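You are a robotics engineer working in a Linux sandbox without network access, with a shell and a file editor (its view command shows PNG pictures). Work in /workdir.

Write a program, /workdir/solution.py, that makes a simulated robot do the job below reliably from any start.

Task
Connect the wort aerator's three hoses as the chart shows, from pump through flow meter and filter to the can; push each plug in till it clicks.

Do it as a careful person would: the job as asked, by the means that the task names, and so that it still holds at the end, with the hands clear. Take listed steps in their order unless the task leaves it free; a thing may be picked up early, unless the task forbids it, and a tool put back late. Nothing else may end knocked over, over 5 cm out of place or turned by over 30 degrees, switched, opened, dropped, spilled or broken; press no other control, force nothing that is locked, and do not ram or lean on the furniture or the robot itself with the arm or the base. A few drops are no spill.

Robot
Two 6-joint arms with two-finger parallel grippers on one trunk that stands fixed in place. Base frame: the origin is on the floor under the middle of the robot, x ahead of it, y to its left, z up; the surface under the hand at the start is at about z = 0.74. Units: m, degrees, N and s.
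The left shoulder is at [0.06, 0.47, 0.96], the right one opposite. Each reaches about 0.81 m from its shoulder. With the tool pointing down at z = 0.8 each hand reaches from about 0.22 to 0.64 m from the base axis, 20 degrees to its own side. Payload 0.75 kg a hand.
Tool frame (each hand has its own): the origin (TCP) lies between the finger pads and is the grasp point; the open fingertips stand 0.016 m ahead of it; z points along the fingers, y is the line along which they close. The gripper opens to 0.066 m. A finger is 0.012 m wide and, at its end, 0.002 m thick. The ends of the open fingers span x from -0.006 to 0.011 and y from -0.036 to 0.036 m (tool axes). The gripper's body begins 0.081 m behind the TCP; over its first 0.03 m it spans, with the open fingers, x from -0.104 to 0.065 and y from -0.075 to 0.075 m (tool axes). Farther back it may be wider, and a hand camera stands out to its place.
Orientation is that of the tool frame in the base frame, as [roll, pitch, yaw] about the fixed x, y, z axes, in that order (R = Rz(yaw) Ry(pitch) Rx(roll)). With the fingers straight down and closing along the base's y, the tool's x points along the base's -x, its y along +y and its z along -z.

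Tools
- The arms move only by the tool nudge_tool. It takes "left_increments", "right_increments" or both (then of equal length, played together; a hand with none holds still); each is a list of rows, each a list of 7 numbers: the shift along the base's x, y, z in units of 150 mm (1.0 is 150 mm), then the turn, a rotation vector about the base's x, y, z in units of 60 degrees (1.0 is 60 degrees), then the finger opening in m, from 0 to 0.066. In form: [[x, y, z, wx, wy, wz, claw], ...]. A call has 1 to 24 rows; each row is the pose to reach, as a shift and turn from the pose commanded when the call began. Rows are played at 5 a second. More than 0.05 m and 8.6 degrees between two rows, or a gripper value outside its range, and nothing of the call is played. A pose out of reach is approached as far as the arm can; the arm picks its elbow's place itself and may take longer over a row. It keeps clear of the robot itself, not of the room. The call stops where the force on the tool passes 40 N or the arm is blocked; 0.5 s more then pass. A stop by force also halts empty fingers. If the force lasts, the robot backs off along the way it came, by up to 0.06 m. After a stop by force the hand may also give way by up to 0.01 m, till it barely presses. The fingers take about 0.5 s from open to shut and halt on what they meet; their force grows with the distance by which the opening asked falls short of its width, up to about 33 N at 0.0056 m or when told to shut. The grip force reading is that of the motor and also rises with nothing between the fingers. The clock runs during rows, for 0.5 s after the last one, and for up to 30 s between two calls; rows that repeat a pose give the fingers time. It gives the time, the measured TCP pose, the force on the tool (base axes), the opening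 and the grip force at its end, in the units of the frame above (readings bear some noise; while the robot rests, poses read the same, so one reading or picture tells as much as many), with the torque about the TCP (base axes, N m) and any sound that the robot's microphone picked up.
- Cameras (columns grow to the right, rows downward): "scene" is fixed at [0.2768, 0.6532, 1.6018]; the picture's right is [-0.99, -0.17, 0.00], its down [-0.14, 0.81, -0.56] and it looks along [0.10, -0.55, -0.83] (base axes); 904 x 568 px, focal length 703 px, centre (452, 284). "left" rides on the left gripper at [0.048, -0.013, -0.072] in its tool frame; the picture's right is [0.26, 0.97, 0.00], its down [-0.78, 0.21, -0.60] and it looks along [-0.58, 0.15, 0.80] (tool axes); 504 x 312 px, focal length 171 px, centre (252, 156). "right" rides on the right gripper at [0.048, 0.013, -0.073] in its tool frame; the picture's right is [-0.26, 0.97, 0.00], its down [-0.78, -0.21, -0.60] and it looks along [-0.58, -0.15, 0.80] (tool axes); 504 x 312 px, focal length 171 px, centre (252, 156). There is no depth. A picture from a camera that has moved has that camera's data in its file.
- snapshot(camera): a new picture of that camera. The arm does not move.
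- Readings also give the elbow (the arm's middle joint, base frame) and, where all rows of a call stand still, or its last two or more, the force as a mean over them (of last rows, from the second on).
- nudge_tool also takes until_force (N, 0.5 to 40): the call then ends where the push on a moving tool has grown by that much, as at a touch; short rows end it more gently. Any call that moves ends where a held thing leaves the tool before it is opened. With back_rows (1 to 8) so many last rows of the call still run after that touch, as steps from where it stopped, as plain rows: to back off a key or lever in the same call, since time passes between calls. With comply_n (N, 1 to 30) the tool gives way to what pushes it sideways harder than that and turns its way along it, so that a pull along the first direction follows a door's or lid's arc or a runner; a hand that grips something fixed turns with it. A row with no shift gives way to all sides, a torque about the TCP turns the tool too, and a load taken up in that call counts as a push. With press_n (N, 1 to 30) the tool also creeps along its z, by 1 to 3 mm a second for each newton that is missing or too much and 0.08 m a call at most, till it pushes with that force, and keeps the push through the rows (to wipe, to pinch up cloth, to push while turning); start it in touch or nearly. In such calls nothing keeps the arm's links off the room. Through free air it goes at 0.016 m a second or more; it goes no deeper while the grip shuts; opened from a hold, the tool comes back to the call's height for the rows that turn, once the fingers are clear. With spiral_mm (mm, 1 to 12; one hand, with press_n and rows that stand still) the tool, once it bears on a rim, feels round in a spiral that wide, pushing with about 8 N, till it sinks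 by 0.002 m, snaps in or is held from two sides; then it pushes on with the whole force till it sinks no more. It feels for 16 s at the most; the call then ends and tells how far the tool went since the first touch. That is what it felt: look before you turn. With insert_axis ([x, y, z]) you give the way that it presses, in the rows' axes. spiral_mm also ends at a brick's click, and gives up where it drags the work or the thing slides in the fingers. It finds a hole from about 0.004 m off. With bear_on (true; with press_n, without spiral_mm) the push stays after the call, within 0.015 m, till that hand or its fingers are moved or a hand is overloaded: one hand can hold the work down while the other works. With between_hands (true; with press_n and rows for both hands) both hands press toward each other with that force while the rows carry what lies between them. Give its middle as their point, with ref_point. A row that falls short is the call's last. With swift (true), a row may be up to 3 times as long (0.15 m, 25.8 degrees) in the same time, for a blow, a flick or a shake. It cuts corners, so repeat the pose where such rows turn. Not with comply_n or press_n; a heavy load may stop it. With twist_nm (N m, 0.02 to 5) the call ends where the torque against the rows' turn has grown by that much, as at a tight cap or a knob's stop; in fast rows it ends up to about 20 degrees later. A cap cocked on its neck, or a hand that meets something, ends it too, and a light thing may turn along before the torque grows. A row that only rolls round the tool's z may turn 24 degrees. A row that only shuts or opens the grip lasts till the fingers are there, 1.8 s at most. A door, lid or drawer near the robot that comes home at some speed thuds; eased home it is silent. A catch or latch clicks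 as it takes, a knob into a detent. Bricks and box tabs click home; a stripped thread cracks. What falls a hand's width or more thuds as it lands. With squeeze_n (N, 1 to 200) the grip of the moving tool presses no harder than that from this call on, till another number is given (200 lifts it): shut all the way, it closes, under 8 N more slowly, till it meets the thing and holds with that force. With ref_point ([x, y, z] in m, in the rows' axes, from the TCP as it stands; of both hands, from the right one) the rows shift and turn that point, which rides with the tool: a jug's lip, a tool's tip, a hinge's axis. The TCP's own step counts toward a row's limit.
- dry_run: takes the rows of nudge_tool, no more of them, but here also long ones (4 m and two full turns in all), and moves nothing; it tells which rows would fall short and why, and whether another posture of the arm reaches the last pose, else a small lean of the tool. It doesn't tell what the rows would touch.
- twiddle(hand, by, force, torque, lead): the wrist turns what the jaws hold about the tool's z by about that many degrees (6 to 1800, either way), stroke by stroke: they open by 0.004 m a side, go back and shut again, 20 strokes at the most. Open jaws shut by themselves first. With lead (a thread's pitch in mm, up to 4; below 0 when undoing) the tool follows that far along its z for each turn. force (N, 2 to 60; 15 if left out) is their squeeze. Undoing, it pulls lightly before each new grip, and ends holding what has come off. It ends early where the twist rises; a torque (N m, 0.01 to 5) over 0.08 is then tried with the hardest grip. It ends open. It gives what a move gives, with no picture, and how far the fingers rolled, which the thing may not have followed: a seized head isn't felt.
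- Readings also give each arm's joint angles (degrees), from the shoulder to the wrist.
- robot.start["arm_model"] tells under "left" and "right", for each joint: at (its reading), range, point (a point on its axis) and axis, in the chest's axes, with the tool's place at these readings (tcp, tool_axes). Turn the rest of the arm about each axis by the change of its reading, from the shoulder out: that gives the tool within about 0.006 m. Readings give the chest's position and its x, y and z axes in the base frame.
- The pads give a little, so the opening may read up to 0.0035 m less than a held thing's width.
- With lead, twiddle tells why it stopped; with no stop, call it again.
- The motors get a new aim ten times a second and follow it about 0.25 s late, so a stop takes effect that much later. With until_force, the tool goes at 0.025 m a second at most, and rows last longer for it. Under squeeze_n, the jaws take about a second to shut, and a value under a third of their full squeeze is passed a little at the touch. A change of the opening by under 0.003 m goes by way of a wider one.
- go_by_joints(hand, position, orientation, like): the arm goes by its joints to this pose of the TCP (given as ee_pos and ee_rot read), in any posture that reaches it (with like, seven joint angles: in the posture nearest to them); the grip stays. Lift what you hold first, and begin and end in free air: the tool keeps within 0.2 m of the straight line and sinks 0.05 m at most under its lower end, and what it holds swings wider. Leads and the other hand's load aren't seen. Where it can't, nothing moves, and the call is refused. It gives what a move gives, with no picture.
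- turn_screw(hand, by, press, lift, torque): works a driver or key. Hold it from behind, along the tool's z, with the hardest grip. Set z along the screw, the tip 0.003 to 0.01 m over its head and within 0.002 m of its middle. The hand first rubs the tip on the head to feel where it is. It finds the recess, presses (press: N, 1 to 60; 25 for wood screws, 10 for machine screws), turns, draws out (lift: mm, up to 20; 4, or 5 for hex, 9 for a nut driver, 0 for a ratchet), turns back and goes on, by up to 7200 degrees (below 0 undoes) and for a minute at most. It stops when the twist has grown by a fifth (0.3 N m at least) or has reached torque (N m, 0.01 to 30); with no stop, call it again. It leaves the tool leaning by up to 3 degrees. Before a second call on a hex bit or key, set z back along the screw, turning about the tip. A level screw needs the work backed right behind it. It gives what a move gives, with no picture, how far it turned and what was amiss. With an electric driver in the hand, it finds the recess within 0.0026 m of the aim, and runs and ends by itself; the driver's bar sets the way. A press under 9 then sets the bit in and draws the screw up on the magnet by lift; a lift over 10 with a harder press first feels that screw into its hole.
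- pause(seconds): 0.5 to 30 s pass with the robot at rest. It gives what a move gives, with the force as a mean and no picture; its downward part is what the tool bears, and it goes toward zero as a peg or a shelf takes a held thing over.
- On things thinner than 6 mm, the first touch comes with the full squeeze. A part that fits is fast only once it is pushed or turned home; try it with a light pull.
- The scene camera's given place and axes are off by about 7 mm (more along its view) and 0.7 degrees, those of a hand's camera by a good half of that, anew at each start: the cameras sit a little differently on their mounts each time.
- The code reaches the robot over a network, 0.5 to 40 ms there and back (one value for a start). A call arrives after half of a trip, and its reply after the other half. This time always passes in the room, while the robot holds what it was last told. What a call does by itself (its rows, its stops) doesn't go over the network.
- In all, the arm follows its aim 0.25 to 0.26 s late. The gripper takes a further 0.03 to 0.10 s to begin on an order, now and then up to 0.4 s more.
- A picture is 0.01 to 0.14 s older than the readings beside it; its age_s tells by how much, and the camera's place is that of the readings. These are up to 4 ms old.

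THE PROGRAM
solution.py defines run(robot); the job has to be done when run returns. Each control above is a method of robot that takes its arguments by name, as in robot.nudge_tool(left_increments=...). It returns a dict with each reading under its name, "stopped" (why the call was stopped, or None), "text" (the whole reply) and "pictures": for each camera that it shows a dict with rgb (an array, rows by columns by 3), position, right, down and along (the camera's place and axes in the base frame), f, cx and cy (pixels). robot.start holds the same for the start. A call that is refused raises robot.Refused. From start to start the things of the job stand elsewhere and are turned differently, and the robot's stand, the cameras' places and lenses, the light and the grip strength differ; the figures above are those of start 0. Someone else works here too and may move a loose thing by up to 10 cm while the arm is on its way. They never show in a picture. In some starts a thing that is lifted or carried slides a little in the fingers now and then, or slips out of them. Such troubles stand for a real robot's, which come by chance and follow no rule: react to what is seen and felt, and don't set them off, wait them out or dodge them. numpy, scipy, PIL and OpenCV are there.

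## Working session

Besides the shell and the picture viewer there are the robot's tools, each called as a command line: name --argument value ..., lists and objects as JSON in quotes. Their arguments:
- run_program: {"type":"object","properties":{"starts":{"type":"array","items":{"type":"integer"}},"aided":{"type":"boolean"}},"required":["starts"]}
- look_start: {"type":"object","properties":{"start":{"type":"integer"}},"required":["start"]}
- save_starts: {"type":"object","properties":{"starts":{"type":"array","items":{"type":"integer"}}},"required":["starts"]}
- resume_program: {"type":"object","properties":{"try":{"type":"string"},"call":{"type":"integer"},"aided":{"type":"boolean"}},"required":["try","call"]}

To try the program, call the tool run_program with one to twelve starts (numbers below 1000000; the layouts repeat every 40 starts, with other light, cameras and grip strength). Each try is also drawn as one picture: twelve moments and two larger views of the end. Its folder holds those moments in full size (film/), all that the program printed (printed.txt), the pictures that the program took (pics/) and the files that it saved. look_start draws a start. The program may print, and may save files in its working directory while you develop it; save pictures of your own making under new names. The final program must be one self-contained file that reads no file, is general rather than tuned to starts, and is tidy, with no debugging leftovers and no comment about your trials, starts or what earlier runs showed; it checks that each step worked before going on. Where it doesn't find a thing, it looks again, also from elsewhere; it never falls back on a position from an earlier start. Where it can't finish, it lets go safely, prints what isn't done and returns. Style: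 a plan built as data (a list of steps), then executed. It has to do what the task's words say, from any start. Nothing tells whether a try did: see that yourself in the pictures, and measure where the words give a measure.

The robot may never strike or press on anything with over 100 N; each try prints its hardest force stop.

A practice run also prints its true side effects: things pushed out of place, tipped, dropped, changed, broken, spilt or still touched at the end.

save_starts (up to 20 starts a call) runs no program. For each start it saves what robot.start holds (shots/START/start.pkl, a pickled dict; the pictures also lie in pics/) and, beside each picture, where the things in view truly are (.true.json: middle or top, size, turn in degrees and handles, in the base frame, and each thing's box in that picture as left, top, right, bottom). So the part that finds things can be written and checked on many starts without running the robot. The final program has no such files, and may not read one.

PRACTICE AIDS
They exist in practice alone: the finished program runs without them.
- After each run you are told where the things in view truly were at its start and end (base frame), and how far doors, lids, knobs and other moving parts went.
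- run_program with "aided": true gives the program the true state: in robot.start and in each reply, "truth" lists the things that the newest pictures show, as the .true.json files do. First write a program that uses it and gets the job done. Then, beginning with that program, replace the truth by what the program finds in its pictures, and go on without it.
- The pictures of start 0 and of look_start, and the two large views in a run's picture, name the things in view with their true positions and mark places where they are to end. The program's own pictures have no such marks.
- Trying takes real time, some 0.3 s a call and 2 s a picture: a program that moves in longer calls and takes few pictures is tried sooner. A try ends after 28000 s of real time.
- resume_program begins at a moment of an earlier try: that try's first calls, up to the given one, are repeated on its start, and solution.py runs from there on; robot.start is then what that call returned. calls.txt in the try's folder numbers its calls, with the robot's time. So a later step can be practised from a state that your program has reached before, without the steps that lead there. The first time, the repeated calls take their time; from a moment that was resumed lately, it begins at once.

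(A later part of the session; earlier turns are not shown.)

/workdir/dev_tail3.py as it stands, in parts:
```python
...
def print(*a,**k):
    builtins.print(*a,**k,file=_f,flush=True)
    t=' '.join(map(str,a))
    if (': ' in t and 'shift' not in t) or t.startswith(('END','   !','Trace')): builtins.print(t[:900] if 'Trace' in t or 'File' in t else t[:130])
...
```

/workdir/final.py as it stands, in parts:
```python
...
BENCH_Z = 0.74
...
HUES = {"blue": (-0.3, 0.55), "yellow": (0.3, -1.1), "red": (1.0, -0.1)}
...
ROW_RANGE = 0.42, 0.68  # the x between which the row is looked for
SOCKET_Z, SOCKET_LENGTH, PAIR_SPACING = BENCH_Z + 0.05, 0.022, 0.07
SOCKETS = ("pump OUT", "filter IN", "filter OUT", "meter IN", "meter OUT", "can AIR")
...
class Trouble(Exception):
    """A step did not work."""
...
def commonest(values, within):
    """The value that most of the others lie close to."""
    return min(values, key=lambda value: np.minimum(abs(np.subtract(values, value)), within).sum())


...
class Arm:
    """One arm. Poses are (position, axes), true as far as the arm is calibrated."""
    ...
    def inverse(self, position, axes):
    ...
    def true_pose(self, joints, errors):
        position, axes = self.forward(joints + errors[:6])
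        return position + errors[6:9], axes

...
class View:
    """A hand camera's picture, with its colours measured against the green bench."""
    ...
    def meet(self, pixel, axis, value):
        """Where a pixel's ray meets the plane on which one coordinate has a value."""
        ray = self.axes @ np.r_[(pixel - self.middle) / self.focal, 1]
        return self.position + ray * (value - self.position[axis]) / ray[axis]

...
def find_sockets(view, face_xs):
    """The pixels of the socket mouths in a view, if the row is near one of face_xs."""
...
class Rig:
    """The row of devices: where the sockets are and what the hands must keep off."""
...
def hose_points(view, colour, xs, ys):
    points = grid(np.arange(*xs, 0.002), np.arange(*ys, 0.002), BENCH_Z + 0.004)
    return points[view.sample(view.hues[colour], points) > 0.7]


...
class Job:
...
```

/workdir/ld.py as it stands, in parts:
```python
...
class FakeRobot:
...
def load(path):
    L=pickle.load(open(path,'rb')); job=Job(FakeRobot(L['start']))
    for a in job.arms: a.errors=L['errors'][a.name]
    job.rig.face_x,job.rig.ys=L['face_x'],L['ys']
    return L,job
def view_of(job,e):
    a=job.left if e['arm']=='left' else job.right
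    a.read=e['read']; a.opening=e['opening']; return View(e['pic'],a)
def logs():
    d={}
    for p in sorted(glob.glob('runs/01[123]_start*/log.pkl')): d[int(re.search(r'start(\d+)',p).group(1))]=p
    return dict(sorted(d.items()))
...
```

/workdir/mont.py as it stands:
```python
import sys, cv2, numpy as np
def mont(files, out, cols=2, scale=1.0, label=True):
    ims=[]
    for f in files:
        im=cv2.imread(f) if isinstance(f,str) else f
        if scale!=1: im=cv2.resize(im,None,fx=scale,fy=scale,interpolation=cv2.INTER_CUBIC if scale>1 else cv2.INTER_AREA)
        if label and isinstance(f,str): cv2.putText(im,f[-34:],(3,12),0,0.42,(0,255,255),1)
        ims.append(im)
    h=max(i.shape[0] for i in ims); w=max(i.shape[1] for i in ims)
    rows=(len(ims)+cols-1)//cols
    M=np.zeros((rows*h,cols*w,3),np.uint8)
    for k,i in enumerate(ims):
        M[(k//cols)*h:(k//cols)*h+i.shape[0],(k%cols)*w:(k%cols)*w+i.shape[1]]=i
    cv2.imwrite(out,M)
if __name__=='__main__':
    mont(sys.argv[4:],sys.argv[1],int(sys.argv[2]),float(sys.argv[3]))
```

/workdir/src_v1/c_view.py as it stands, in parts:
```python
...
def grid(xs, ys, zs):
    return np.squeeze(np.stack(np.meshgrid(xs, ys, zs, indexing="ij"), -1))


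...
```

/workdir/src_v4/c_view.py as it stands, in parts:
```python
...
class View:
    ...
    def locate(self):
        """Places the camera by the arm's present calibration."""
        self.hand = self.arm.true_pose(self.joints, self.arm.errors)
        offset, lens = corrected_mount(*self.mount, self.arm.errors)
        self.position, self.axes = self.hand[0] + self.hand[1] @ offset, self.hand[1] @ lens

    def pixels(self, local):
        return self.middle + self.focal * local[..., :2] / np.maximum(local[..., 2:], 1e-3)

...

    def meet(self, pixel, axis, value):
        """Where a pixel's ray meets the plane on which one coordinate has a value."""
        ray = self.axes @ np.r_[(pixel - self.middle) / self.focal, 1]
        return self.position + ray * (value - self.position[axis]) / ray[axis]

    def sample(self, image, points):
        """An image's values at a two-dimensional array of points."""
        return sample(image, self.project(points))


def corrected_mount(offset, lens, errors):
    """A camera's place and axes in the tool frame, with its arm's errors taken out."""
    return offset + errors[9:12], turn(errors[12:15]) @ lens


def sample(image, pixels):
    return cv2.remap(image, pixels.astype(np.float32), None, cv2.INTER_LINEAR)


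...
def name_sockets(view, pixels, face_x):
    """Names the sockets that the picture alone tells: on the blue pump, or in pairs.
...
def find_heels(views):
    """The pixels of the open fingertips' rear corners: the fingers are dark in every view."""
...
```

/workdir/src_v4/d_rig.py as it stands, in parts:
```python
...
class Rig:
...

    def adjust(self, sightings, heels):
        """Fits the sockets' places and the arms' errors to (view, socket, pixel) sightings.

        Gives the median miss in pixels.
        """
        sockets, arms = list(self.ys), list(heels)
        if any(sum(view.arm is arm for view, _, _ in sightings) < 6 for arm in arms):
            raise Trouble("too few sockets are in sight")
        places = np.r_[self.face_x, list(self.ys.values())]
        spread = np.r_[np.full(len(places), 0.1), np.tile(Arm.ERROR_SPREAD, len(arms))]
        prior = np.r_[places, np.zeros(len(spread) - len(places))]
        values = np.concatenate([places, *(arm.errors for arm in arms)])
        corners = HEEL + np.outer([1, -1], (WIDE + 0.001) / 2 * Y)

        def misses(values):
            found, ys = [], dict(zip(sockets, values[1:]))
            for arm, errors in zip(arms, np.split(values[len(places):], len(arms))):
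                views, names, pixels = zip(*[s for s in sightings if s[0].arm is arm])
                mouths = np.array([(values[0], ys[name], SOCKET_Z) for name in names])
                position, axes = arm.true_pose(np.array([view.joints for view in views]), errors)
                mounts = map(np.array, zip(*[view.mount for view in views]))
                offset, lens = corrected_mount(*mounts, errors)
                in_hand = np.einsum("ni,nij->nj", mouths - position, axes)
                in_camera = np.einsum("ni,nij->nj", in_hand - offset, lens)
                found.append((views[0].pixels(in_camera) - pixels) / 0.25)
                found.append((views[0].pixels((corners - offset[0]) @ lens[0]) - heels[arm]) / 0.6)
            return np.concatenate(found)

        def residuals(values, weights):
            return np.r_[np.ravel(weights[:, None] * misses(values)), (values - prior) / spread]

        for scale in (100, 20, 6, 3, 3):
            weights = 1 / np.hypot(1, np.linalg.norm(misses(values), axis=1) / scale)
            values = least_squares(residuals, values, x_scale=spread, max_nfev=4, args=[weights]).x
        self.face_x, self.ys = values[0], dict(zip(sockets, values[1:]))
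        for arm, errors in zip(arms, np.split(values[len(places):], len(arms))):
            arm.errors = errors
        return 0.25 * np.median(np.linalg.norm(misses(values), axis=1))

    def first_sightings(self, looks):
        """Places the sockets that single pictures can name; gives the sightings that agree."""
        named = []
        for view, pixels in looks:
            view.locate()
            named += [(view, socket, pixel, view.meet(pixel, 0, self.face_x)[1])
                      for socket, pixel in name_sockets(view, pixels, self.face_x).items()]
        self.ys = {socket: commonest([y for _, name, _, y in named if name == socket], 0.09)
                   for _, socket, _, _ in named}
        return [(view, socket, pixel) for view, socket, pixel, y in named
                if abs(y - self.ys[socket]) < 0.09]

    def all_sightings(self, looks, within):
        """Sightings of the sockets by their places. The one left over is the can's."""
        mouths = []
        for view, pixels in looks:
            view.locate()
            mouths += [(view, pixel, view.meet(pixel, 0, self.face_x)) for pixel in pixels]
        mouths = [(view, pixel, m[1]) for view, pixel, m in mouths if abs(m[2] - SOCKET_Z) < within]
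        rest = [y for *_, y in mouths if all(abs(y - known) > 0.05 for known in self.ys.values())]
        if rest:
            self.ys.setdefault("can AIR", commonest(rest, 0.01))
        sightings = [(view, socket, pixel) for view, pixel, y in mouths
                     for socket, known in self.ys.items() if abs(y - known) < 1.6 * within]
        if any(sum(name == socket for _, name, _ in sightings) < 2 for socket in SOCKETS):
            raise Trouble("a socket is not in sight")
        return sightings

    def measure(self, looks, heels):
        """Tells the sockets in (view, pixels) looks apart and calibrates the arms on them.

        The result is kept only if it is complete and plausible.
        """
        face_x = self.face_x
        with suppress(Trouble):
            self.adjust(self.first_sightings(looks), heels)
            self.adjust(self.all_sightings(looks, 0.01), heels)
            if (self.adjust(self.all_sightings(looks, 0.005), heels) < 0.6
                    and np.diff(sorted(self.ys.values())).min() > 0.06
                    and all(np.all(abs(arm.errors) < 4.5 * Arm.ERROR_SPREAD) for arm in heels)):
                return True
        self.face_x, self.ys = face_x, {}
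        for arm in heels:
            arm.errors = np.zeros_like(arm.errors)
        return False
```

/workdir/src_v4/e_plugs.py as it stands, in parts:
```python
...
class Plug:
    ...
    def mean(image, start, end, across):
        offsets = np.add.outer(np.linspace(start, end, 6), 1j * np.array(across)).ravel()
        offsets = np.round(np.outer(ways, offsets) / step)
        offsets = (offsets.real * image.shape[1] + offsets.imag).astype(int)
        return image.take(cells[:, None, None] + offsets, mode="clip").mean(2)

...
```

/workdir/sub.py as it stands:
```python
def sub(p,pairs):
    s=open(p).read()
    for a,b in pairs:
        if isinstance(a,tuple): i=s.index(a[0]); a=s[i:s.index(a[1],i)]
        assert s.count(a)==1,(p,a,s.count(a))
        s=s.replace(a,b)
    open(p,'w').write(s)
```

View /workdir/view/a.png

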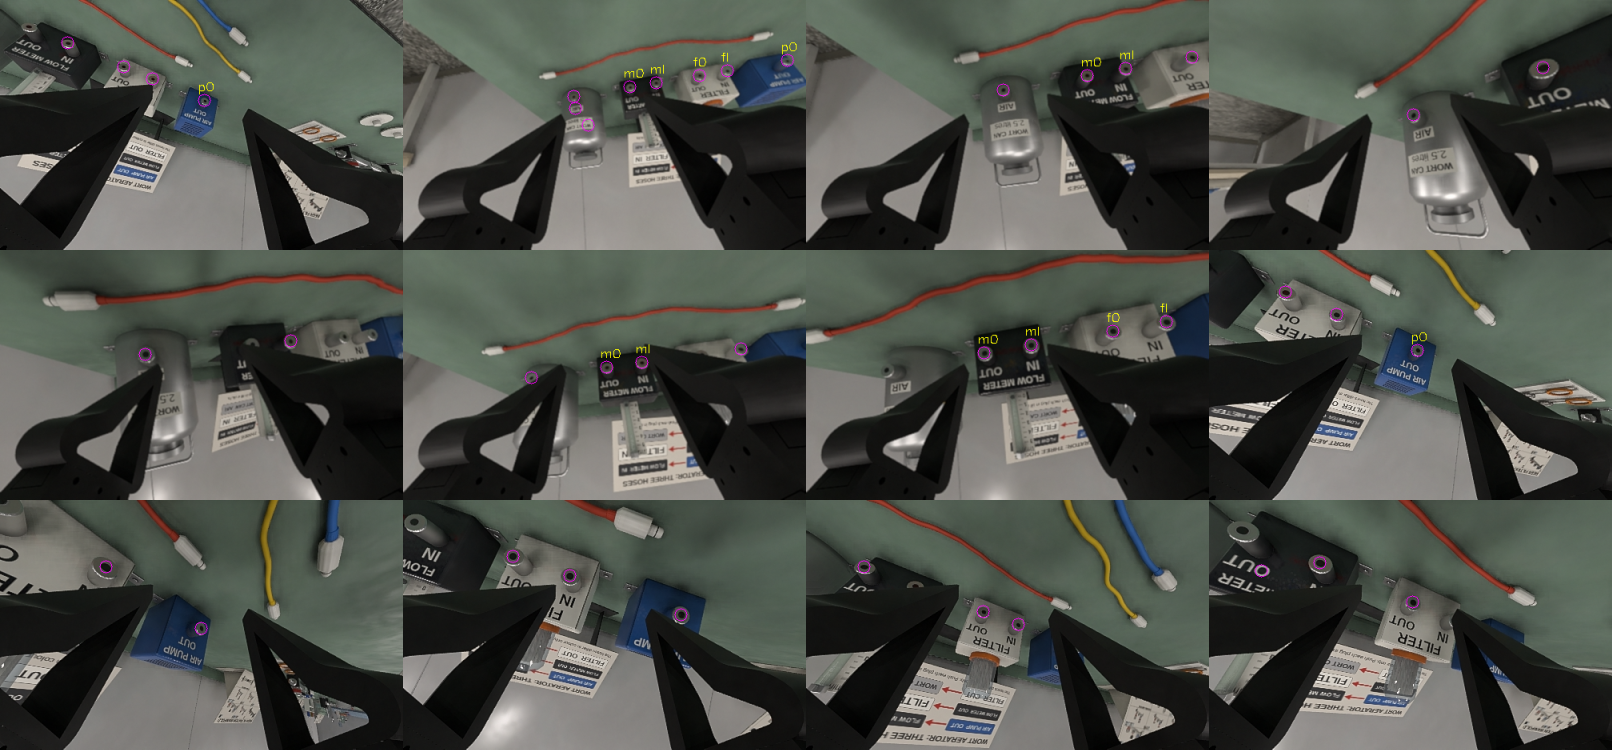

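```bash
cd /workdir && cat > t24.py <<'E'
from ld import *
import sys
L,job=load('runs/034_start27/log.pkl')
for a in job.arms: a.errors=np.zeros(15)
rig=Rig(); rig.face_x=0.5464
for e in L['log'][:21]:
    v=view_of(job,e); px=find_sockets(v,rig.face_x+np.array([-0.025,0,0.025]))
    print(v.arm.name, np.round(v.position,3), sorted([tuple(np.round(1000*v.meet(p,0,rig.face_x)[1:]).astype(int).tolist()) for p in px]))
E
python t24.py; ls *.pkl; python - <<'E'
import pickle
R=pickle.load(open('/workdir/surveys.pkl','rb')); print(len(R),[r['run'] for r in R], R[0].keys())
E
grep -l surveys.pkl *.py; cat t22.py 2>/dev/null
```

```text
left [0.209 0.188 1.017] [(3, 760), (86, 776), (242, 806)]
right [ 0.21  -0.191  1.016] [(-329, 763), (-325, 805), (-156, 778), (-85, 785), (25, 795), (88, 801), (212, 812)]
right [ 0.293 -0.277  0.93 ] [(-312, 779), (-149, 794), (-84, 800), (16, 808)]
right [ 0.356 -0.206  0.883] [(-327, 777), (-149, 789)]
right [ 0.344 -0.251  0.855] [(-303, 788), (-72, 808)]
right [ 0.291 -0.119  0.927] [(-343, 761), (-155, 774), (-81, 779), (98, 792)]
right [ 0.341 -0.088  0.87 ] [(-152, 782), (-76, 788), (39, 797), (104, 802)]
left [0.292 0.2   0.922] [(-22, 737), (76, 756), (248, 791)]
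left [0.355 0.124 0.882] [(96, 766), (256, 797)]
left [0.344 0.171 0.854] [(-25, 747), (81, 766), (257, 798)]
left [0.297 0.039 0.928] [(-215, 740), (28, 784), (103, 798)]
left [0.342 0.007 0.869] [(-173, 795), (-109, 763), (38, 789)]
right [ 0.316 -0.384  0.892] [(-305, 802), (-157, 814)]
right [ 0.32  -0.307  0.848] [(-303, 799), (-145, 811), (-82, 816)]
right [ 0.316 -0.168  0.847] [(-322, 784), (-146, 797), (-75, 802), (33, 810)]
right [ 0.299 -0.05   0.874] [(-156, 777), (-78, 783), (41, 792), (237, 806)]
left [0.314 0.306 0.89 ] [(230, 758)]
left [0.321 0.228 0.849] [(50, 749), (243, 783)]
left [0.319 0.088 0.846] [(10, 774), (97, 788)]
left [ 0.299 -0.029  0.873] [(-97, 785)]
left [0.209 0.187 1.021] [(4, 760), (87, 776), (243, 807)]
cands.pkl
obs.pkl
obs2.pkl
surveys.pkl
45 ['020_start0', '021_start1', '021_start10', '021_start14', '021_start3', '021_start4', '021_start6', '021_start7', '021_start9', '024_start1', '024_start10', '024_start14', '024_start6', '024_start9', '025_start11', '025_start12', '025_start13', '025_start2', '025_start5', '025_start8', '026_start15', '026_start16', '026_start17', '026_start18', '026_start19', '026_start45', '026_start46', '026_start51', '027_start20', '027_start21', '027_start22', '027_start23', '027_start24', '028_start44', '028_start60', '028_start61', '028_start63', '031_start40', '031_start41', '031_start42', '031_start43', '031_start47', '031_start48', '031_start49', '031_start84'] dict_keys(['run', 'L', 'px', 'fx'])
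t21.py
t22.py
t23.py
from ld import *
R=pickle.load(open('surveys.pkl','rb'))
D={'filter':[],'meter':[],'?':[]};P={True:[],False:[]}
for r in R:
    job=Job(FakeRobot(r['L']['start'])); ys=r['L']['ys']; y0=0.37 if r['run']=='031_start47' else ys['pump OUT']
    for e,px in zip(r['L']['log'],r['px']):
        v=view_of(job,e); M=[v.meet(p,0,r['fx']) for p in px]
        for m in M:
            P[bool(abs(m[1]-y0)<0.05)].append(v.sample(v.hues["blue"], m + grid(SOCKET_LENGTH, [-0.02, 0.02], [-0.008, 0, 0.008])).mean(1).max())
        for a,b in product(M,M):
            if abs(a[1]-b[1]-PAIR_SPACING)<0.018 and abs(a[2]-b[2])<0.01:
                c=(a+b)/2; k='filter' if abs(c[1]-y0+0.18)<0.04 else 'meter' if abs(c[1]-y0+0.365)<0.04 else '?'
                f=[np.median(v.sample(v.light,c+grid(SOCKET_LENGTH,[-0.006,0,0.006],[-0.006,0.006])))]
                s=v.sample(v.light,c+grid(SOCKET_LENGTH,np.linspace(-0.045,0.045,13),np.linspace(-0.03,0.03,9)))
                f+=list(np.percentile(s,[40,50,60,70]))
                D[k].append(f)
for k,d in D.items():
    if d: print(k,len(d)); print(np.percentile(d,[0,1,50,99,100],axis=0))
for k,d in P.items(): print('pump',k,len(d),np.sort(d)[[0,1,2,3,len(d)//2,-4,-3,-2,-1]])
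E=np.array([e/Arm.ERROR_SPREAD for r in R if r['run']!='031_start47' for e in r['L']['errors'].values()]); print(abs(E).max(0))
```

```bash
cd /workdir && cat t21.py; grep -n "class Rig" -A3 src/*.py | head; python - <<'E'
from sub import sub
sub('src/d_rig.py',[
(('    def adjust(self, sightings, heels):','        places = np.r_[self.face_x'),
'''    def adjust(self, sightings, heels):
        """Fits the sockets' places and the arms' errors to (view, socket, pixel) sightings.

        A socket with no name may be anywhere in the row. Gives the median miss in pixels.
        """
        sockets, arms = list(self.ys), list(heels)
        if any(sum(view.arm is arm for view, _, _ in sightings) < 6 for arm in arms):
            raise Trouble("too few sockets are in sight")
'''),
('''                mouths = np.array([(values[0], ys[name], SOCKET_Z) for name in names])
                position, axes = arm.true_pose(np.array([view.joints for view in views]), errors)
                mounts = map(np.array, zip(*[view.mount for view in views]))
                offset, lens = corrected_mount(*mounts, errors)
                in_hand = np.einsum("ni,nij->nj", mouths - position, axes)
                in_camera = np.einsum("ni,nij->nj", in_hand - offset, lens)
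''','''                position, axes = arm.true_pose(np.array([view.joints for view in views]), errors)
                mounts = map(np.array, zip(*[view.mount for view in views]))
                offset, lens = corrected_mount(*mounts, errors)
                eyes, cameras = position + np.einsum("nij,nj->ni", axes, offset), axes @ lens
                rays = np.einsum("nij,nj->ni", cameras, [views[0].ray(pixel) for pixel in pixels])
                met = eyes[:, 1] + rays[:, 1] / rays[:, 0] * (values[0] - eyes[:, 0])
                mouths = [(values[0], ys.get(name, y), SOCKET_Z) for name, y in zip(names, met)]
                in_camera = np.einsum("ni,nij->nj", mouths - eyes, cameras)
'''),
])
sub('src/c_view.py',[
('''    def meet(self, pixel, axis, value):''','''    def ray(self, pixel):
        return np.array([*(pixel - self.middle) / self.focal, 1])

    def meet(self, pixel, axis, value):'''),
('ray = self.axes @ np.r_[(pixel - self.middle) / self.focal, 1]','ray = self.axes @ self.ray(pixel)'),
])
E
cat > t25.py <<'E'
from ld import *
import sys,time
L,job=load('runs/034_start27/log.pkl')
for a in job.arms: a.errors=np.zeros(15)
rig=Rig(); rig.face_x=0.5464
views=[view_of(job,e) for e in L['log'][:12]]
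t=time.time()
looks=[(v,find_sockets(v,rig.face_x+np.array([-0.025,0,0.025]))) for v in views]; print(time.time()-t)
heels={a:find_heels([v for v,_ in looks if v.arm is a]) for a in job.arms}
print(rig.adjust([(v,None,p) for v,px in looks for p in px],heels),rig.face_x,time.time()-t)
for a in job.arms: print(a.errors/Arm.ERROR_SPREAD)
for v in views: v.locate()
looks=[(v,find_sockets(v,[rig.face_x])) for v in views]
for v,px in looks: print(v.arm.name, sorted([tuple(np.round(1000*v.meet(p,0,rig.face_x)[1:]).astype(int).tolist()) for p in px]))
print(rig.adjust(rig.first_sightings(looks),heels),rig.face_x,rig.ys)
print(rig.adjust(rig.all_sightings(looks,0.01),heels),rig.face_x,rig.ys)
print(rig.adjust(rig.all_sightings(looks,0.005),heels),rig.face_x,rig.ys)
for a in job.arms: print(a.errors/Arm.ERROR_SPREAD)
E
python t25.py
```

```text
from ld import *
import sys
from multiprocessing import Pool
cv2.setNumThreads(1)
def work(p):
    L,job=load(p)
    if 'face_x' not in L: return None
    for a in job.arms: a.errors=np.zeros(15)
    E=[e for e in L['log'] if not e['socket']][:-2]
    if len(E)<10: return None
    mouths=[];px=[]
    for e in E[:2]:
        v=view_of(job,e); px.append(find_sockets(v,np.arange(*ROW_RANGE,0.05))); mouths+=[v.meet(q,2,SOCKET_Z) for q in px[-1]]
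    fx=np.median([m[0] for m in mouths])
    for e in E[2:]: px.append(find_sockets(view_of(job,e),fx+np.array([-0.025,0,0.025])))
    return dict(run=p[5:-8],L=dict(L,log=E,calls=None),px=px,fx=fx)
if __name__=='__main__':
    ps=[p for p in sorted(glob.glob('runs/0*/log.pkl')) if p[5:8]>='020' and p[5:8] not in('029','030')]
    with Pool(2) as P: R=[r for r in P.map(work,ps,1) if r]
    pickle.dump(R,open('surveys.pkl','wb')); print(len(R))
src/d_rig.py:5:class Rig:
src/d_rig.py-6-    """The row of devices: where the sockets are and what the hands must keep off."""
src/d_rig.py-7-
src/d_rig.py-8-    def __init__(self):
3.71274995803833
0.03632308660673836 0.5196864390368471 4.587390184402466
[ 1.108  -0.4438 -1.1654 -1.4899  0.2835 -2.7537 -0.0362 -0.      0.4918 -0.0819  0.3675  0.4799  0.3833  0.292  -0.5816]
[-0.0893 -0.2009  0.3252 -0.1591 -0.8161 -2.0186  0.0495 -0.      0.2295  2.0486  0.697  -1.1069 -0.4814  0.197  -0.0351]
left [(-150, 790), (-77, 790), (42, 790), (114, 790), (263, 790)]
right [(-292, 790), (-132, 790), (-62, 790), (53, 790), (123, 790)]
right [(-292, 790), (-132, 790), (-62, 790)]
right [(-291, 790), (-131, 790)]
right [(-292, 790), (-62, 790)]
right [(-293, 790), (-132, 790), (-61, 790), (124, 790)]
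right [(-293, 790), (-132, 790), (-62, 790), (53, 790), (123, 790)]
left [(39, 790), (112, 790), (263, 790)]
left [(115, 790), (268, 790)]
left [(38, 790), (113, 790), (267, 790)]
left [(-147, 790), (47, 790), (120, 790)]
left [(-149, 790), (-74, 790), (48, 790)]
0.07087210279927045 0.5159084711518419 {'pump OUT': np.float64(0.26822497067000944), 'meter IN': np.float64(-0.06218416135415685), 'meter OUT': np.float64(-0.13228137469290627), 'filter IN': np.float64(0.12311739821754236), 'filter OUT': np.float64(0.05300838425672207)}
0.10448283313316868 0.5168973696989757 {'pump OUT': np.float64(0.2680624040010463), 'meter IN': np.float64(-0.06232256638961465), 'meter OUT': np.float64(-0.13227295661954658), 'filter IN': np.float64(0.12277072380480329), 'filter OUT': np.float64(0.052720358861836035), 'can AIR': np.float64(-0.2925562005138681)}
0.1044835942857367 0.5168986654506585 {'pump OUT': np.float64(0.26806136356254867), 'meter IN': np.float64(-0.062323596751630427), 'meter OUT': np.float64(-0.13227398405631727), 'filter IN': np.float64(0.12276968499636917), 'filter OUT': np.float64(0.05271932450105044), 'can AIR': np.float64(-0.29255723217206486)}
[ 1.817  -0.357  -1.0021 -1.5197  0.4285 -2.6898  0.5628  0.2617 -0.1545 -0.2155  0.411   0.6395  0.747   0.6878 -0.511 ]
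[-0.0141 -0.1055  0.4082 -0.1717 -0.8303 -2.002  -0.5628 -0.2617  0.3678  1.9255  0.6229 -0.9099 -0.8217  0.1397 -0.098 ]
```

```bash
cd /workdir && python - <<'E'
from sub import sub
sub('src/d_rig.py',[
(('    def first_sightings(self, looks):','    def all_sightings'),
'''    def first_sightings(self, looks):
        """Places the sockets that single pictures can name; other sightings stay nameless."""
        named = [(view, socket, pixel, view.meet(pixel, 0, self.face_x)[1])
                 for view, pixels in looks
                 for socket, pixel in name_sockets(view, pixels, self.face_x)]
        self.ys = {socket: commonest([y for _, name, _, y in named if name == socket], 0.05)
                   for _, socket, _, _ in named if socket}
        return [(view, socket if socket and abs(y - self.ys[socket]) < 0.05 else None, pixel)
                for view, socket, pixel, y in named]

'''),
('''        mouths = []
        for view, pixels in looks:
            view.locate()
            mouths += [(view, pixel, view.meet(pixel, 0, self.face_x)) for pixel in pixels]
''','''        mouths = [(view, pixel, view.meet(pixel, 0, self.face_x))
                  for view, pixels in looks for pixel in pixels]
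'''),
('''            arm.errors = errors
        return 0.25''','''            arm.errors = errors
        return 0.25'''),
('''            self.adjust(self.first_sightings(looks), heels)
''','''            self.adjust([(view, None, pixel) for view, pixels in looks for pixel in pixels], heels)
            looks = [(view, find_sockets(view, [self.face_x])) for view, _ in looks]
            self.adjust(self.first_sightings(looks), heels)
'''),
('4.5 * Arm.ERROR_SPREAD','5 * Arm.ERROR_SPREAD'),
])
E
grep -n "locate\|view.hand\|\.position\b\|view.axes\|self.axes" src/*.py; grep -n "def name_sockets" -A20 src/c_view.py
```

```text
src/c_view.py:15:        self.locate()
src/c_view.py:46:    def locate(self):
src/c_view.py:50:        self.position, self.axes = self.hand[0] + self.hand[1] @ offset, self.hand[1] @ lens
src/c_view.py:56:        return self.pixels((points - self.position) @ self.axes)
src/c_view.py:63:        ray = self.axes @ self.ray(pixel)
src/c_view.py:64:        return self.position + ray * (value - self.position[axis]) / ray[axis]
src/c_view.py:86:    blur = 0.55 * (face_x - view.position[0]) / view.focal
src/c_view.py:106:        half = min(0.45, 1.3 * (face_x - view.position[0]))
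src/c_view.py:107:        found += find_bores(view, face_x, view.position[1] + np.array([-half, half]))
src/e_plugs.py:76:    first = unit(np.cross(plug.axis, view.position - plug.centre))
src/e_plugs.py:89:    reach = int(8 + 0.06 * view.focal / distance(view.position, plug.centre))
src/e_plugs.py:119:    aside = np.cross(axes, view.position - centres)
src/g_job.py:273:        seen, shown = match_plug(view, arm.held.moved(view.hand), view.hand[1][:, 1],
src/g_job.py:277:        arm.held = seen.moved(inverted(view.hand))
115:def name_sockets(view, pixels, face_x):
116-    """Names the sockets that the picture alone tells: on the blue pump, or in pairs.
117-
118-    The filter's pair is on a white face, the meter's on a black one, each with IN to the left.
119-    """
120-    named = {}
121-    mouths = [(view.meet(pixel, 0, face_x), pixel) for pixel in pixels]
122-    for mouth, pixel in mouths:
123-        beside = mouth + grid(SOCKET_LENGTH, [-0.02, 0.02], [-0.008, 0, 0.008])
124-        if view.sample(view.hues["blue"], beside).mean(1).max() > 0.6:
125-            named["pump OUT"] = pixel
126-    for (left, left_pixel), (right, right_pixel) in product(mouths, mouths):
127-        if abs(left[1] - right[1] - PAIR_SPACING) < 0.018 and abs(left[2] - right[2]) < 0.01:
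128-            face = grid(SOCKET_LENGTH, np.linspace(-0.045, 0.045, 13), np.linspace(-0.03, 0.03, 9))
129-            bright = np.median(view.sample(view.light, (left + right) / 2 + face)) > -0.45
130-            device = "filter" if bright else "meter"
131-            named[device + " IN"], named[device + " OUT"] = left_pixel, right_pixel
132-    return named
133-
134-
135-def find_heels(views):
```

```bash
cd /workdir && python - <<'E'
from sub import sub
sub('src/c_view.py',[
(('def name_sockets(view, pixels, face_x):','def find_heels'),
'''def name_sockets(view, mouths):
    """The names of the socket mouths that the picture alone tells: on the blue pump, or in pairs.

    The filter's pair is on a white face, the meter's on a black one, each with IN to the left.
    """
    names = [None] * len(mouths)
    for i, mouth in enumerate(mouths):
        beside = mouth + grid(SOCKET_LENGTH, [-0.02, 0.02], [-0.008, 0, 0.008])
        if view.sample(view.hues["blue"], beside).mean(1).max() > 0.6:
            names[i] = "pump OUT"
    for (i, left), (j, right) in product(enumerate(mouths), repeat=2):
        if abs(left[1] - right[1] - PAIR_SPACING) < 0.015:
            face = grid(SOCKET_LENGTH, np.linspace(-0.045, 0.045, 13), np.linspace(-0.03, 0.03, 9))
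            bright = np.median(view.sample(view.light, (left + right) / 2 + face)) > -0.45
            device = "filter" if bright else "meter"
            names[i], names[j] = device + " IN", device + " OUT"
    return names


''')])
s=open('src/d_rig.py').read()
i=s.index('    def first_sightings(self, looks):')
s=s[:i]+'''    def in_row(self, view, pixels, within):
        """(pixel, mouth) of the bores in a view that are at the height of the sockets."""
        view.locate()
        mouths = [(pixel, view.meet(pixel, 0, self.face_x)) for pixel in pixels]
        return [(pixel, mouth) for pixel, mouth in mouths if abs(mouth[2] - SOCKET_Z) < within]

    def first_sightings(self, looks):
        """Places the sockets that single pictures can name; other sightings stay nameless."""
        seen = []
        for view, pixels in looks:
            bores = self.in_row(view, pixels, 0.008)
            names = name_sockets(view, [mouth for _, mouth in bores])
            seen += [(view, name, pixel, mouth[1]) for name, (pixel, mouth) in zip(names, bores)]
        self.ys = {socket: commonest([y for _, name, _, y in seen if name == socket], 0.05)
                   for _, socket, _, _ in seen if socket}
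        return [(view, name if name and abs(y - self.ys[name]) < 0.05 else None, pixel)
                for view, name, pixel, y in seen]

    def all_sightings(self, looks, within):
        """Sightings of the sockets by their places. The one left over is the can's."""
        seen = [(view, pixel, mouth[1])
                for view, pixels in looks for pixel, mouth in self.in_row(view, pixels, within)]
        rest = [y for *_, y in seen if all(abs(y - known) > 0.05 for known in self.ys.values())]
        if rest:
            self.ys.setdefault("can AIR", commonest(rest, 0.01))
        sightings = [(view, socket, pixel) for view, pixel, y in seen
                     for socket, known in self.ys.items() if abs(y - known) < 2 * within]
        if any(sum(name == socket for _, name, _ in sightings) < 2 for socket in SOCKETS):
            raise Trouble("a socket is not in sight")
        return sightings

    def measure(self, looks, heels):
        """Calibrates the arms on the sockets in (view, pixels) looks, and tells these apart.

        The result is kept only if it is complete and plausible.
        """
        face_x = self.face_x
        with suppress(Trouble):
            self.adjust([(view, None, pixel) for view, pixels in looks for pixel in pixels], heels)
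            for view, _ in looks:
                view.locate()
            looks = [(view, find_sockets(view, [self.face_x])) for view, _ in looks]
            self.adjust(self.first_sightings(looks), heels)
            self.adjust(self.all_sightings(looks, 0.008), heels)
            if (self.adjust(self.all_sightings(looks, 0.004), heels) < 0.6
                    and np.diff(sorted(self.ys.values())).min() > 0.06
                    and all(np.all(abs(arm.errors) < 5 * Arm.ERROR_SPREAD) for arm in heels)):
                return True
        self.face_x, self.ys = face_x, {}
        for arm in heels:
            arm.errors = np.zeros_like(arm.errors)
        return False
'''
open('src/d_rig.py','w').write(s)
E
tail -c 50 src_v4/d_rig.py | od -c | tail -3; head -c 100 src/e_plugs.py | od -c | head -2
cat > t26.py <<'E'
from ld import *
import sys
from multiprocessing import Pool
cv2.setNumThreads(1)
R=pickle.load(open('surveys.pkl','rb'))
L=pickle.load(open('runs/034_start27/log.pkl','rb')); R.append(dict(run='034_start27',L=dict(L,log=L['log'][:12],calls=None)))
K=float(sys.argv[1])
def work(r):
    job=Job(FakeRobot(r['L']['start'])); rig=job.rig
    rng=np.random.default_rng(abs(hash(r['run'])+int(K*10))%2**31)
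    d={a:K*Arm.ERROR_SPREAD[:6]*rng.normal(size=6) for a in job.arms}
    views=[view_of(job,e) for e in r['L']['log'][:12]]
    for v in views: v.joints=v.joints+d[v.arm]; v.locate()
    looks=[(v,find_sockets(v,np.arange(*ROW_RANGE,0.05))) for v in views[:2]]
    mouths=[v.meet(p,2,SOCKET_Z) for v,px in looks for p in px]
    fx=rig.face_x=np.median([m[0] for m in mouths] or [0])
    ys=[m[1] for m in mouths if abs(m[0]-fx)<0.05]; row=len(ys)>=5 and np.ptp(ys)>0.35
    looks+=[(v,find_sockets(v,fx+np.array([-0.025,0,0.025]))) for v in views[2:]]
    heels={a:find_heels([v for v,_ in looks if v.arm is a]) for a in job.arms}
    ok=rig.measure(looks,heels)
    if ok:
        dd=np.array([rig.ys[s]-rig.ys['pump OUT'] for s in SOCKETS])-[0,-.145,-.215,-.33,-.40,-.56]
        out='%.1f fx%+.0f e%.1f'%(1000*abs(dd).max(),1000*(fx-rig.face_x),max(abs(a.errors/Arm.ERROR_SPREAD).max() for a in job.arms))
        if not K and r['L']['ys']: out+=' d%.1f'%(1000*(rig.face_x-r['L']['face_x']))
    else: out='FAIL'
    return r['run'].replace('_start','/')+(' ' if row else ' NOROW ')+out
if __name__=='__main__':
  with Pool(2) as P: print(' | '.join(P.map(work,R,1)))
E
export PYTHONHASHSEED=0; time python t26.py 0
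```

```text
0000040                       r   e   t   u   r   n       F   a   l   s
0000060   e  \n
0000062
0000000  \n  \n   #       -   -   -   -   -   -   -   -   -   -   -   -
0000020   -   -   -   -   -   -   -   -   -   -   -   -   -   -   -   -
020/0 0.1 fx+4 e1.1 d0.4 | 021/1 0.6 fx-6 e1.6 d0.1 | 021/10 0.4 fx+2 e1.8 d0.1 | 021/14 0.2 fx-23 e2.2 d-0.6 | 021/3 0.4 fx-3 e1.4 d-0.1 | 021/4 1.1 fx-11 e1.5 d-0.0 | 021/6 0.2 fx-10 e1.5 d0.1 | 021/7 0.2 fx+13 e2.4 d0.0 | 021/9 0.7 fx+2 e1.7 d-0.1 | 024/1 0.2 fx-6 e1.7 d0.1 | 024/10 1.1 fx+2 e1.8 d-0.2 | 024/14 0.4 fx-23 e2.3 d-0.6 | 024/6 0.5 fx-11 e1.6 d-0.5 | 024/9 0.9 fx+3 e1.3 d-0.0 | 025/11 1.2 fx-15 e1.7 d0.0 | 025/12 0.8 fx-9 e1.6 d0.0 | 025/13 0.6 fx+1 e0.9 d0.1 | 025/2 0.1 fx-12 e1.1 d-0.2 | 025/5 0.4 fx+10 e1.2 d0.4 | 025/8 0.7 fx-4 e1.1 d0.2 | 026/15 0.9 fx+31 e1.9 d0.1 | 026/16 0.6 fx-16 e1.4 d-0.0 | 026/17 0.4 fx-21 e1.7 d0.0 | 026/18 0.6 fx+5 e1.4 d-0.1 | 026/19 0.2 fx-17 e1.5 d0.6 | 026/45 0.4 fx+9 e1.2 d-0.0 | 026/46 0.3 fx-13 e1.4 d0.0 | 026/51 0.8 fx-19 e2.1 d0.0 | 027/20 0.2 fx+3 e1.0 d-0.0 | 027/21 0.4 fx-4 e1.6 d0.1 | 027/22 0.5 fx+6 e1.4 d0.0 | 027/23 0.4 fx-11 e1.5 d0.1 | 027/24 0.6 fx-21 e1.2 d-0.0 | 028/44 0.5 fx-7 e1.9 d0.0 | 028/60 0.5 fx+6 e1.7 d0.0 | 028/61 0.5 fx-14 e1.6 d-0.2 | 028/63 0.9 fx-3 e1.1 d0.0 | 031/40 0.3 fx+8 e1.2 d0.1 | 031/41 0.5 fx-9 e1.5 d-0.2 | 031/42 0.4 fx-10 e1.3 d-0.0 | 031/43 0.5 fx-4 e1.5 d0.2 | 031/47 0.5 fx+10 e2.4 d11.8 | 031/48 0.8 fx-12 e1.2 d0.0 | 031/49 0.3 fx+10 e1.4 d-0.0 | 031/84 1.3 fx-14 e1.5 d0.0 | 034/27 0.6 fx+30 e2.7
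real	3m11.115s
user	6m9.244s
sys	0m7.945s
```

```bash
cd /workdir && export PYTHONHASHSEED=0; python t26.py 1.2; echo; python t26.py 1.8
```

```text
020/0 0.1 fx-8 e3.0 | 021/1 0.6 fx+43 e2.5 | 021/10 NOROW 0.5 fx+13 e2.8 | 021/14 NOROW 0.1 fx+19 e3.3 | 021/3 0.3 fx+5 e3.4 | 021/4 NOROW 1.2 fx+2 e1.9 | 021/6 0.3 fx+32 e3.3 | 021/7 0.2 fx+22 e4.6 | 021/9 0.5 fx-1 e1.8 | 024/1 0.2 fx-12 e2.3 | 024/10 FAIL | 024/14 NOROW 0.4 fx+7 e2.4 | 024/6 0.6 fx-17 e2.3 | 024/9 0.7 fx-10 e3.3 | 025/11 1.3 fx+5 e3.1 | 025/12 0.8 fx+30 e2.3 | 025/13 0.8 fx+38 e2.2 | 025/2 0.1 fx-14 e3.5 | 025/5 0.7 fx+12 e3.7 | 025/8 0.8 fx+16 e2.8 | 026/15 NOROW 1.2 fx+15 e3.3 | 026/16 NOROW 0.7 fx+18 e2.4 | 026/17 0.4 fx-61 e3.1 | 026/18 0.6 fx+29 e2.8 | 026/19 0.2 fx+4 e3.1 | 026/45 0.4 fx+71 e3.3 | 026/46 0.1 fx-4 e2.5 | 026/51 0.7 fx-10 e4.0 | 027/20 0.2 fx+71 e1.8 | 027/21 0.5 fx+8 e3.3 | 027/22 0.4 fx+16 e2.7 | 027/23 0.3 fx-23 e3.1 | 027/24 0.6 fx-31 e3.2 | 028/44 1.7 fx+41 e3.3 | 028/60 0.3 fx+36 e2.2 | 028/61 0.5 fx-44 e3.1 | 028/63 1.0 fx-22 e2.3 | 031/40 0.5 fx+68 e2.9 | 031/41 0.2 fx-46 e2.6 | 031/42 0.4 fx+7 e2.9 | 031/43 0.5 fx+5 e2.3 | 031/47 0.5 fx+21 e4.1 | 031/48 0.9 fx+1 e3.1 | 031/49 0.3 fx+43 e2.4 | 031/84 1.6 fx+46 e2.3 | 034/27 0.6 fx+38 e4.5

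020/0 0.2 fx+29 e2.3 | 021/1 0.6 fx-25 e3.5 | 021/10 NOROW 0.5 fx+13 e4.4 | 021/14 0.2 fx+29 e2.8 | 021/3 0.5 fx-51 e2.8 | 021/4 0.9 fx+48 e4.1 | 021/6 FAIL | 021/7 0.1 fx+61 e3.5 | 021/9 0.8 fx+46 e2.9 | 024/1 0.3 fx+51 e3.5 | 024/10 1.4 fx+61 e4.6 | 024/14 0.5 fx-21 e4.4 | 024/6 FAIL | 024/9 0.9 fx+24 e2.7 | 025/11 1.0 fx-11 e3.4 | 025/12 NOROW 1.0 fx+4 e4.5 | 025/13 NOROW 0.6 fx+45 e2.6 | 025/2 0.5 fx+61 e4.6 | 025/5 0.3 fx+45 e2.2 | 025/8 0.7 fx+21 e2.9 | 026/15 NOROW 0.8 fx+4 e4.2 | 026/16 0.2 fx-22 e3.9 | 026/17 NOROW FAIL | 026/18 0.6 fx-67 e3.7 | 026/19 0.4 fx+12 e3.5 | 026/45 0.5 fx+39 e3.7 | 026/46 0.2 fx-51 e2.7 | 026/51 0.7 fx+17 e3.4 | 027/20 0.1 fx-31 e4.2 | 027/21 0.6 fx-24 e3.7 | 027/22 0.3 fx-19 e3.6 | 027/23 0.3 fx+69 e3.0 | 027/24 0.5 fx-2 e4.7 | 028/44 1.2 fx-23 e3.0 | 028/60 0.7 fx+35 e2.2 | 028/61 NOROW FAIL | 028/63 NOROW 0.5 fx+56 e4.2 | 031/40 0.3 fx-48 e3.7 | 031/41 0.8 fx-25 e2.6 | 031/42 0.4 fx+27 e3.0 | 031/43 NOROW 0.6 fx+3 e3.4 | 031/47 NOROW 0.5 fx+10 e3.8 | 031/48 NOROW 0.8 fx+68 e4.3 | 031/49 0.5 fx-59 e3.9 | 031/84 FAIL | 034/27 0.9 fx-28 e2.7
```

```bash
cd /workdir && cat > t27.py <<'E'
from ld import *
import sys
from multiprocessing import Pool
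cv2.setNumThreads(1)
def work(p):
    L,job=load(p)
    if not L.get('ys') or len(L['ys'])<6: return ''
    fx=L['face_x']; y0=L['ys']['pump OUT']; out=[]; edges=[]
    last=None
    for e in L['log'][12:]:
        if e['tag']: continue
        v=view_of(job,e)
        if v.position[2]<1.05: continue
        if len(edges)<4:
            P=grid(np.arange(fx-0.34,fx-0.15,0.002),v.position[1]+np.arange(-0.05,0.05,0.004),BENCH_Z)
            g=np.median(v.sample(v.logs[...,1]-v.logs[...,0],P),axis=1); ref=np.median(g[-30:])
            k=np.flatnonzero(abs(g-ref)<0.07); edges.append(0.34-0.002*k[0])
        d={}
        for c in HUES:
            if list(e['seated'].values()).count(c)==2: continue
            pts=hose_points(v,c,(fx-0.29,fx),(y0-0.7,y0+0.2))
            if len(pts)>30: d[c]=fx-np.sort(pts[:,0])[5]
        if d: out.append('%d'%(1000*max(d.values())))
    return p[5:-8].replace('_start','/')+' fx%.2f edge %.0f: '%(fx,1000*np.median(edges))+' '.join(out)
if __name__=='__main__':
    ps=[p for p in sorted(glob.glob('runs/0*/log.pkl')) if p[5:8]>='024' and p[5:8] not in('029','030','028')]
    with Pool(2) as P: print('\n'.join(P.map(work,ps,1)))
E
python t27.py
```

```text
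024/1 fx0.52 edge 274: 233 219 235 215 179 177 177 209 187
024/10 fx0.46 edge 272: 239 245 239 239 241 233 237 227 247
024/14 fx0.52 edge 274: 247 239 241 245 245 241 241 241 241 241 241 231 233 247 243 243 259
024/6 fx0.56 edge 274: 159 159 159 159 159 159 239 163 161 197 155 181 243
024/9 fx0.47 edge 274: 215 207 215 215 207 207 215 219 249 257
025/11 fx0.51 edge 274: 189 189 189 189 225 223 221 223 207 245 247 255 265 279 251
025/12 fx0.57 edge 275: 223 211 223 211 209 223 221 203 249
025/13 fx0.56 edge 273: 263 245 259 245 203 257 261 193
025/2 fx0.51 edge 274: 253 245 249 245 245 249 251 269
025/5 fx0.46 edge 274: 237 223 237 219 219 249 227 197 231 219
025/8 fx0.56 edge 274: 233 225 233 225 225 233 233 237 255
026/15 fx0.56 edge 274: 221 225 221 225 225 221 223 253
026/16 fx0.51 edge 274: 207 211 207 211 219 217 227 227 231 257
026/17 fx0.51 edge 274: 263 233 261 231 231 261 261 253
026/18 fx0.57 edge 274: 249 233 247 233 229 245 247 247 253
026/19 fx0.56 edge 274: 251 249 241 243 241 235 241 235 237
026/45 fx0.46 edge 274: 235 223 237 221 219 251 219 209 229 223
026/46 fx0.56 edge 274: 159 159 159 159 159 159 193 195 193 225 189 161 161 213 159 183 243
026/51 fx0.51 edge 274: 189 189 189 189 189 215 215 201 207 191 165 173
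027/20 fx0.51 edge 274: 215 209 215 207 207 219 249 247
027/21 fx0.56 edge 274: 257 243 251 243 243 251 257 259
027/22 fx0.52 edge 274: 241 231 241 227 225 241 245 261
027/23 fx0.57 edge 274: 265 239 259 237 239 237 259 261 183
027/24 fx0.56 edge 274: 237 217 237 215 211 207 237 211
031/40 fx0.52 edge 274: 241 241 241 239 239 241 241 267
031/41 fx0.52 edge 274: 235 211 235 211 193 193 189 201 177 177 181
031/42 fx0.51 edge 274: 247 245 247 245 245 247 249 265
031/43 fx0.56 edge 274: 261 249 259 261 249 249 259 259 259 263
031/47 fx0.55 edge 254: 179 185 179 181 179 179 179 175 179 179 179 179 179 179 179
031/48 fx0.56 edge 274: 233 227 233 233 233 227 225 223 233 233 237 261
031/49 fx0.47 edge 273: 215 207 215 207 207 217 219 247 249 251
031/84 fx0.57 edge 275: 261 217 261 215 223 261 261 237
032/47 fx0.56 edge 274: 191 191 191 191 201 205 197 203 209
032/49 fx0.47 edge 274: 215 205 215 207 207 217 219 247
032/50 fx0.46 edge 272: 243 245 243 245 247 241 243 243 251
032/52 fx0.57 edge 274: 223 209 223 207 207 223 223 201
032/53 fx0.56 edge 274: 263 203 259 203 203 261 259 185
032/54 fx0.52 edge 275: 243 237 241 235 235 241 241 241 263
032/55 fx0.56 edge 274: 221 225 221 225 225 221 225 253
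032/87 fx0.56 edge 274: 191 191 191 191 199 201 193 231

034/33 fx0.47 edge 272: 139 139 139 139 205 219 195 199 217 219 259 223 241
```

```bash
cd /workdir && cat > t28.py <<'E'
from ld import *
import sys
L,job=load('runs/'+sys.argv[1]+'/log.pkl')
fx=L['face_x']; y0=L['ys']['pump OUT']; ims=[]
for i,e in enumerate(L['log']):
    if e['tag'] or i<12: continue
    v=view_of(job,e)
    if v.position[2]<1.05: continue
    P=grid(np.arange(fx+0.04,fx-0.3,-0.002),np.arange(y0+0.25,y0-0.75,-0.002),BENCH_Z+0.004)
    im=np.uint8(v.sample(v.rgb,P))[...,::-1].copy()
    cv2.line(im,(0,20),(500,20),(255,255,255)); 
    for b in (0.1,0.2): cv2.line(im,(0,int(20+b/0.002)),(10,int(20+b/0.002)),(255,255,255))
    for y in L['ys'].values(): cv2.circle(im,(int((y0+0.25-y)/0.002),20),3,(255,0,255),-1)
    cv2.putText(im,'%d %s %s'%(i,e['arm'],e['socket']),(3,14),0,0.5,(0,255,255)); ims.append(im)
mont(ims[:21],'view/a.png',3,1)
E
python t28.py 034_start33
```

```text
(no output)
```

View /workdir/view/a.png

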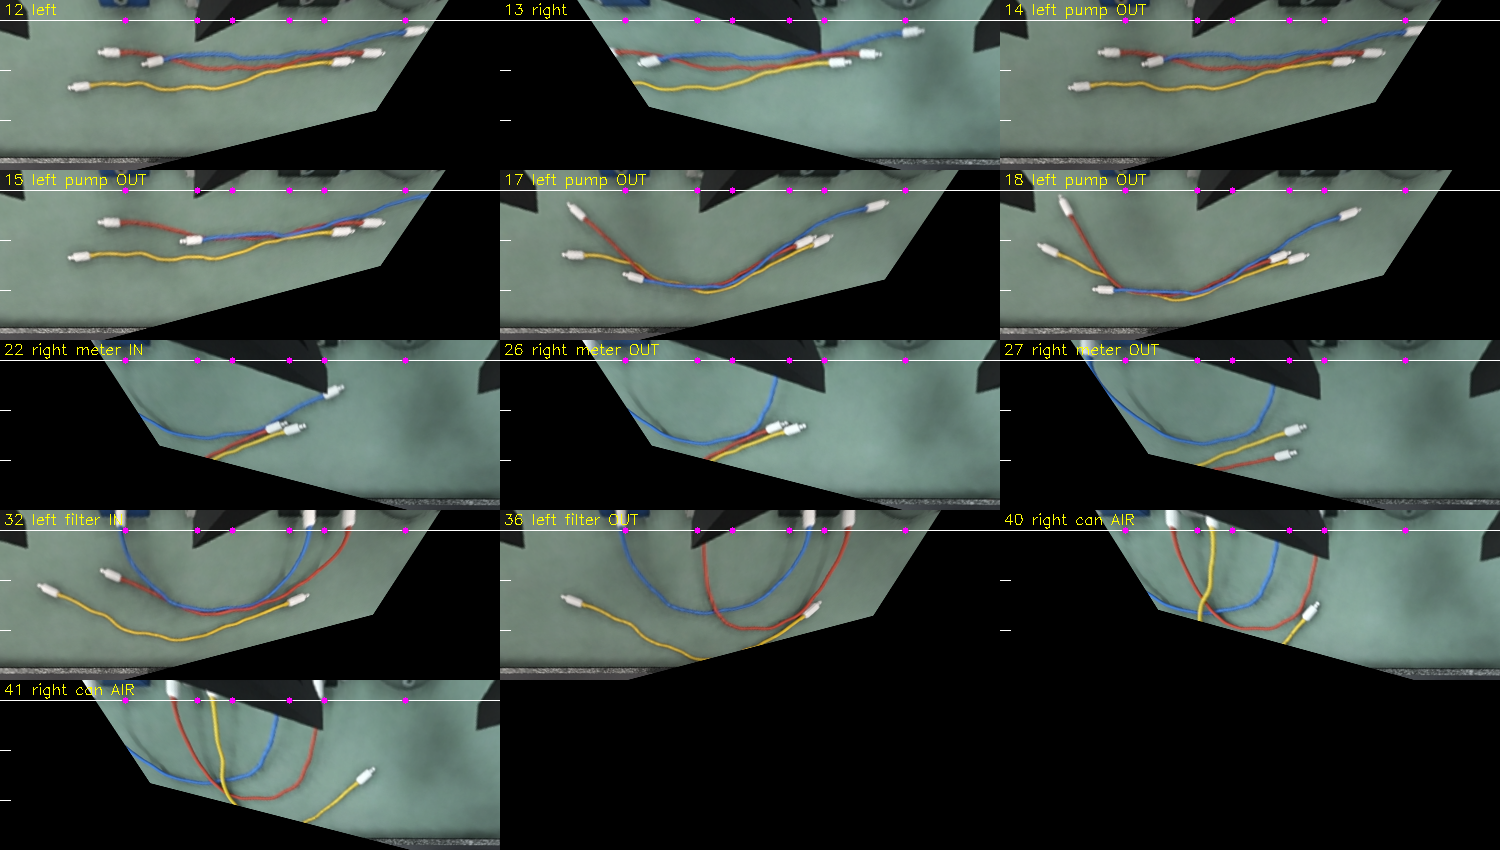

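```bash
cd /workdir && cat > t29.py <<'E'
from ld import *
import sys,json
L,job=load('runs/034_start33/log.pkl')
fx=L['face_x']; y0=L['ys']['pump OUT']; ims=[]
mounts={e['arm']:view_of(job,e).mount for e in L['log'][:2]}
for n in "043_left 061_left 082_left 101_left 131_right 153_right 184_right 202_right 232_left".split():
    j=json.load(open(f'runs/033_start33/pics/{n}.json')); j['rgb']=cv2.imread(f'runs/033_start33/pics/{n}.png')[...,::-1]
    arm=getattr(job,n[4:]); off,lens=mounts[arm.name]
    A=Rotation.from_matrix(np.transpose([j['right'],j['down'],j['along']])).as_matrix()@lens.T
    arm.read=arm.inverse(np.array(j['position'])-A@off,A); v=View(j,arm)
    P=grid(np.arange(fx+0.04,fx-0.32,-0.002),np.arange(y0+0.25,y0-0.75,-0.002),BENCH_Z+0.004)
    im=np.uint8(v.sample(v.rgb,P))[...,::-1].copy()
    cv2.line(im,(0,20),(500,20),(255,255,255)); 
    for b in (0.1,0.2): cv2.line(im,(0,int(20+b/0.002)),(10,int(20+b/0.002)),(255,255,255))
    for y in L['ys'].values(): cv2.circle(im,(int((y0+0.25-y)/0.002),20),3,(255,0,255),-1)
    cv2.putText(im,n,(3,14),0,0.5,(0,255,255)); ims.append(im)
mont(ims,'view/a.png',3,1)
a=cv2.imread('view/a.png'); f=[cv2.imread(f'runs/033_start33/film/{k}.png')[60:420,200:700] for k in ('06_217s','07_276s','08_344s')]
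cv2.imwrite('view/a.png',np.vstack([a,np.hstack(f)]))
E
python t29.py; sed -n 128,175p runs/033_start33/calls.txt | grep snap
```

```text
128 228.2 s snapshot
130 231.6 s snapshot
133 237.1 s snapshot
141 249.7 s snapshot
153 264.0 s snapshot
156 269.2 s snapshot
172 298.1 s snapshot
175 304.1 s snapshotTraceback (most recent call last):
  File "/workdir/t29.py", line 19, in <module>
    cv2.imwrite('view/a.png',np.vstack([a,np.hstack(f)]))
                             ~~~~~~~~~^^^^^^^^^^^^^^^^^^
    return _nx.concatenate(arrs, 0, dtype=dtype, casting=casting)
           ~~~~~~~~~~~~~~~^^^^^^^^^^^^^^^^^^^^^^^^^^^^^^^^^^^^^^^
ValueError: all the input array dimensions except for the concatenation axis must match exactly, but along dimension 1, the array at index 0 has size 1500 and the array at index 1 has size 1320
```

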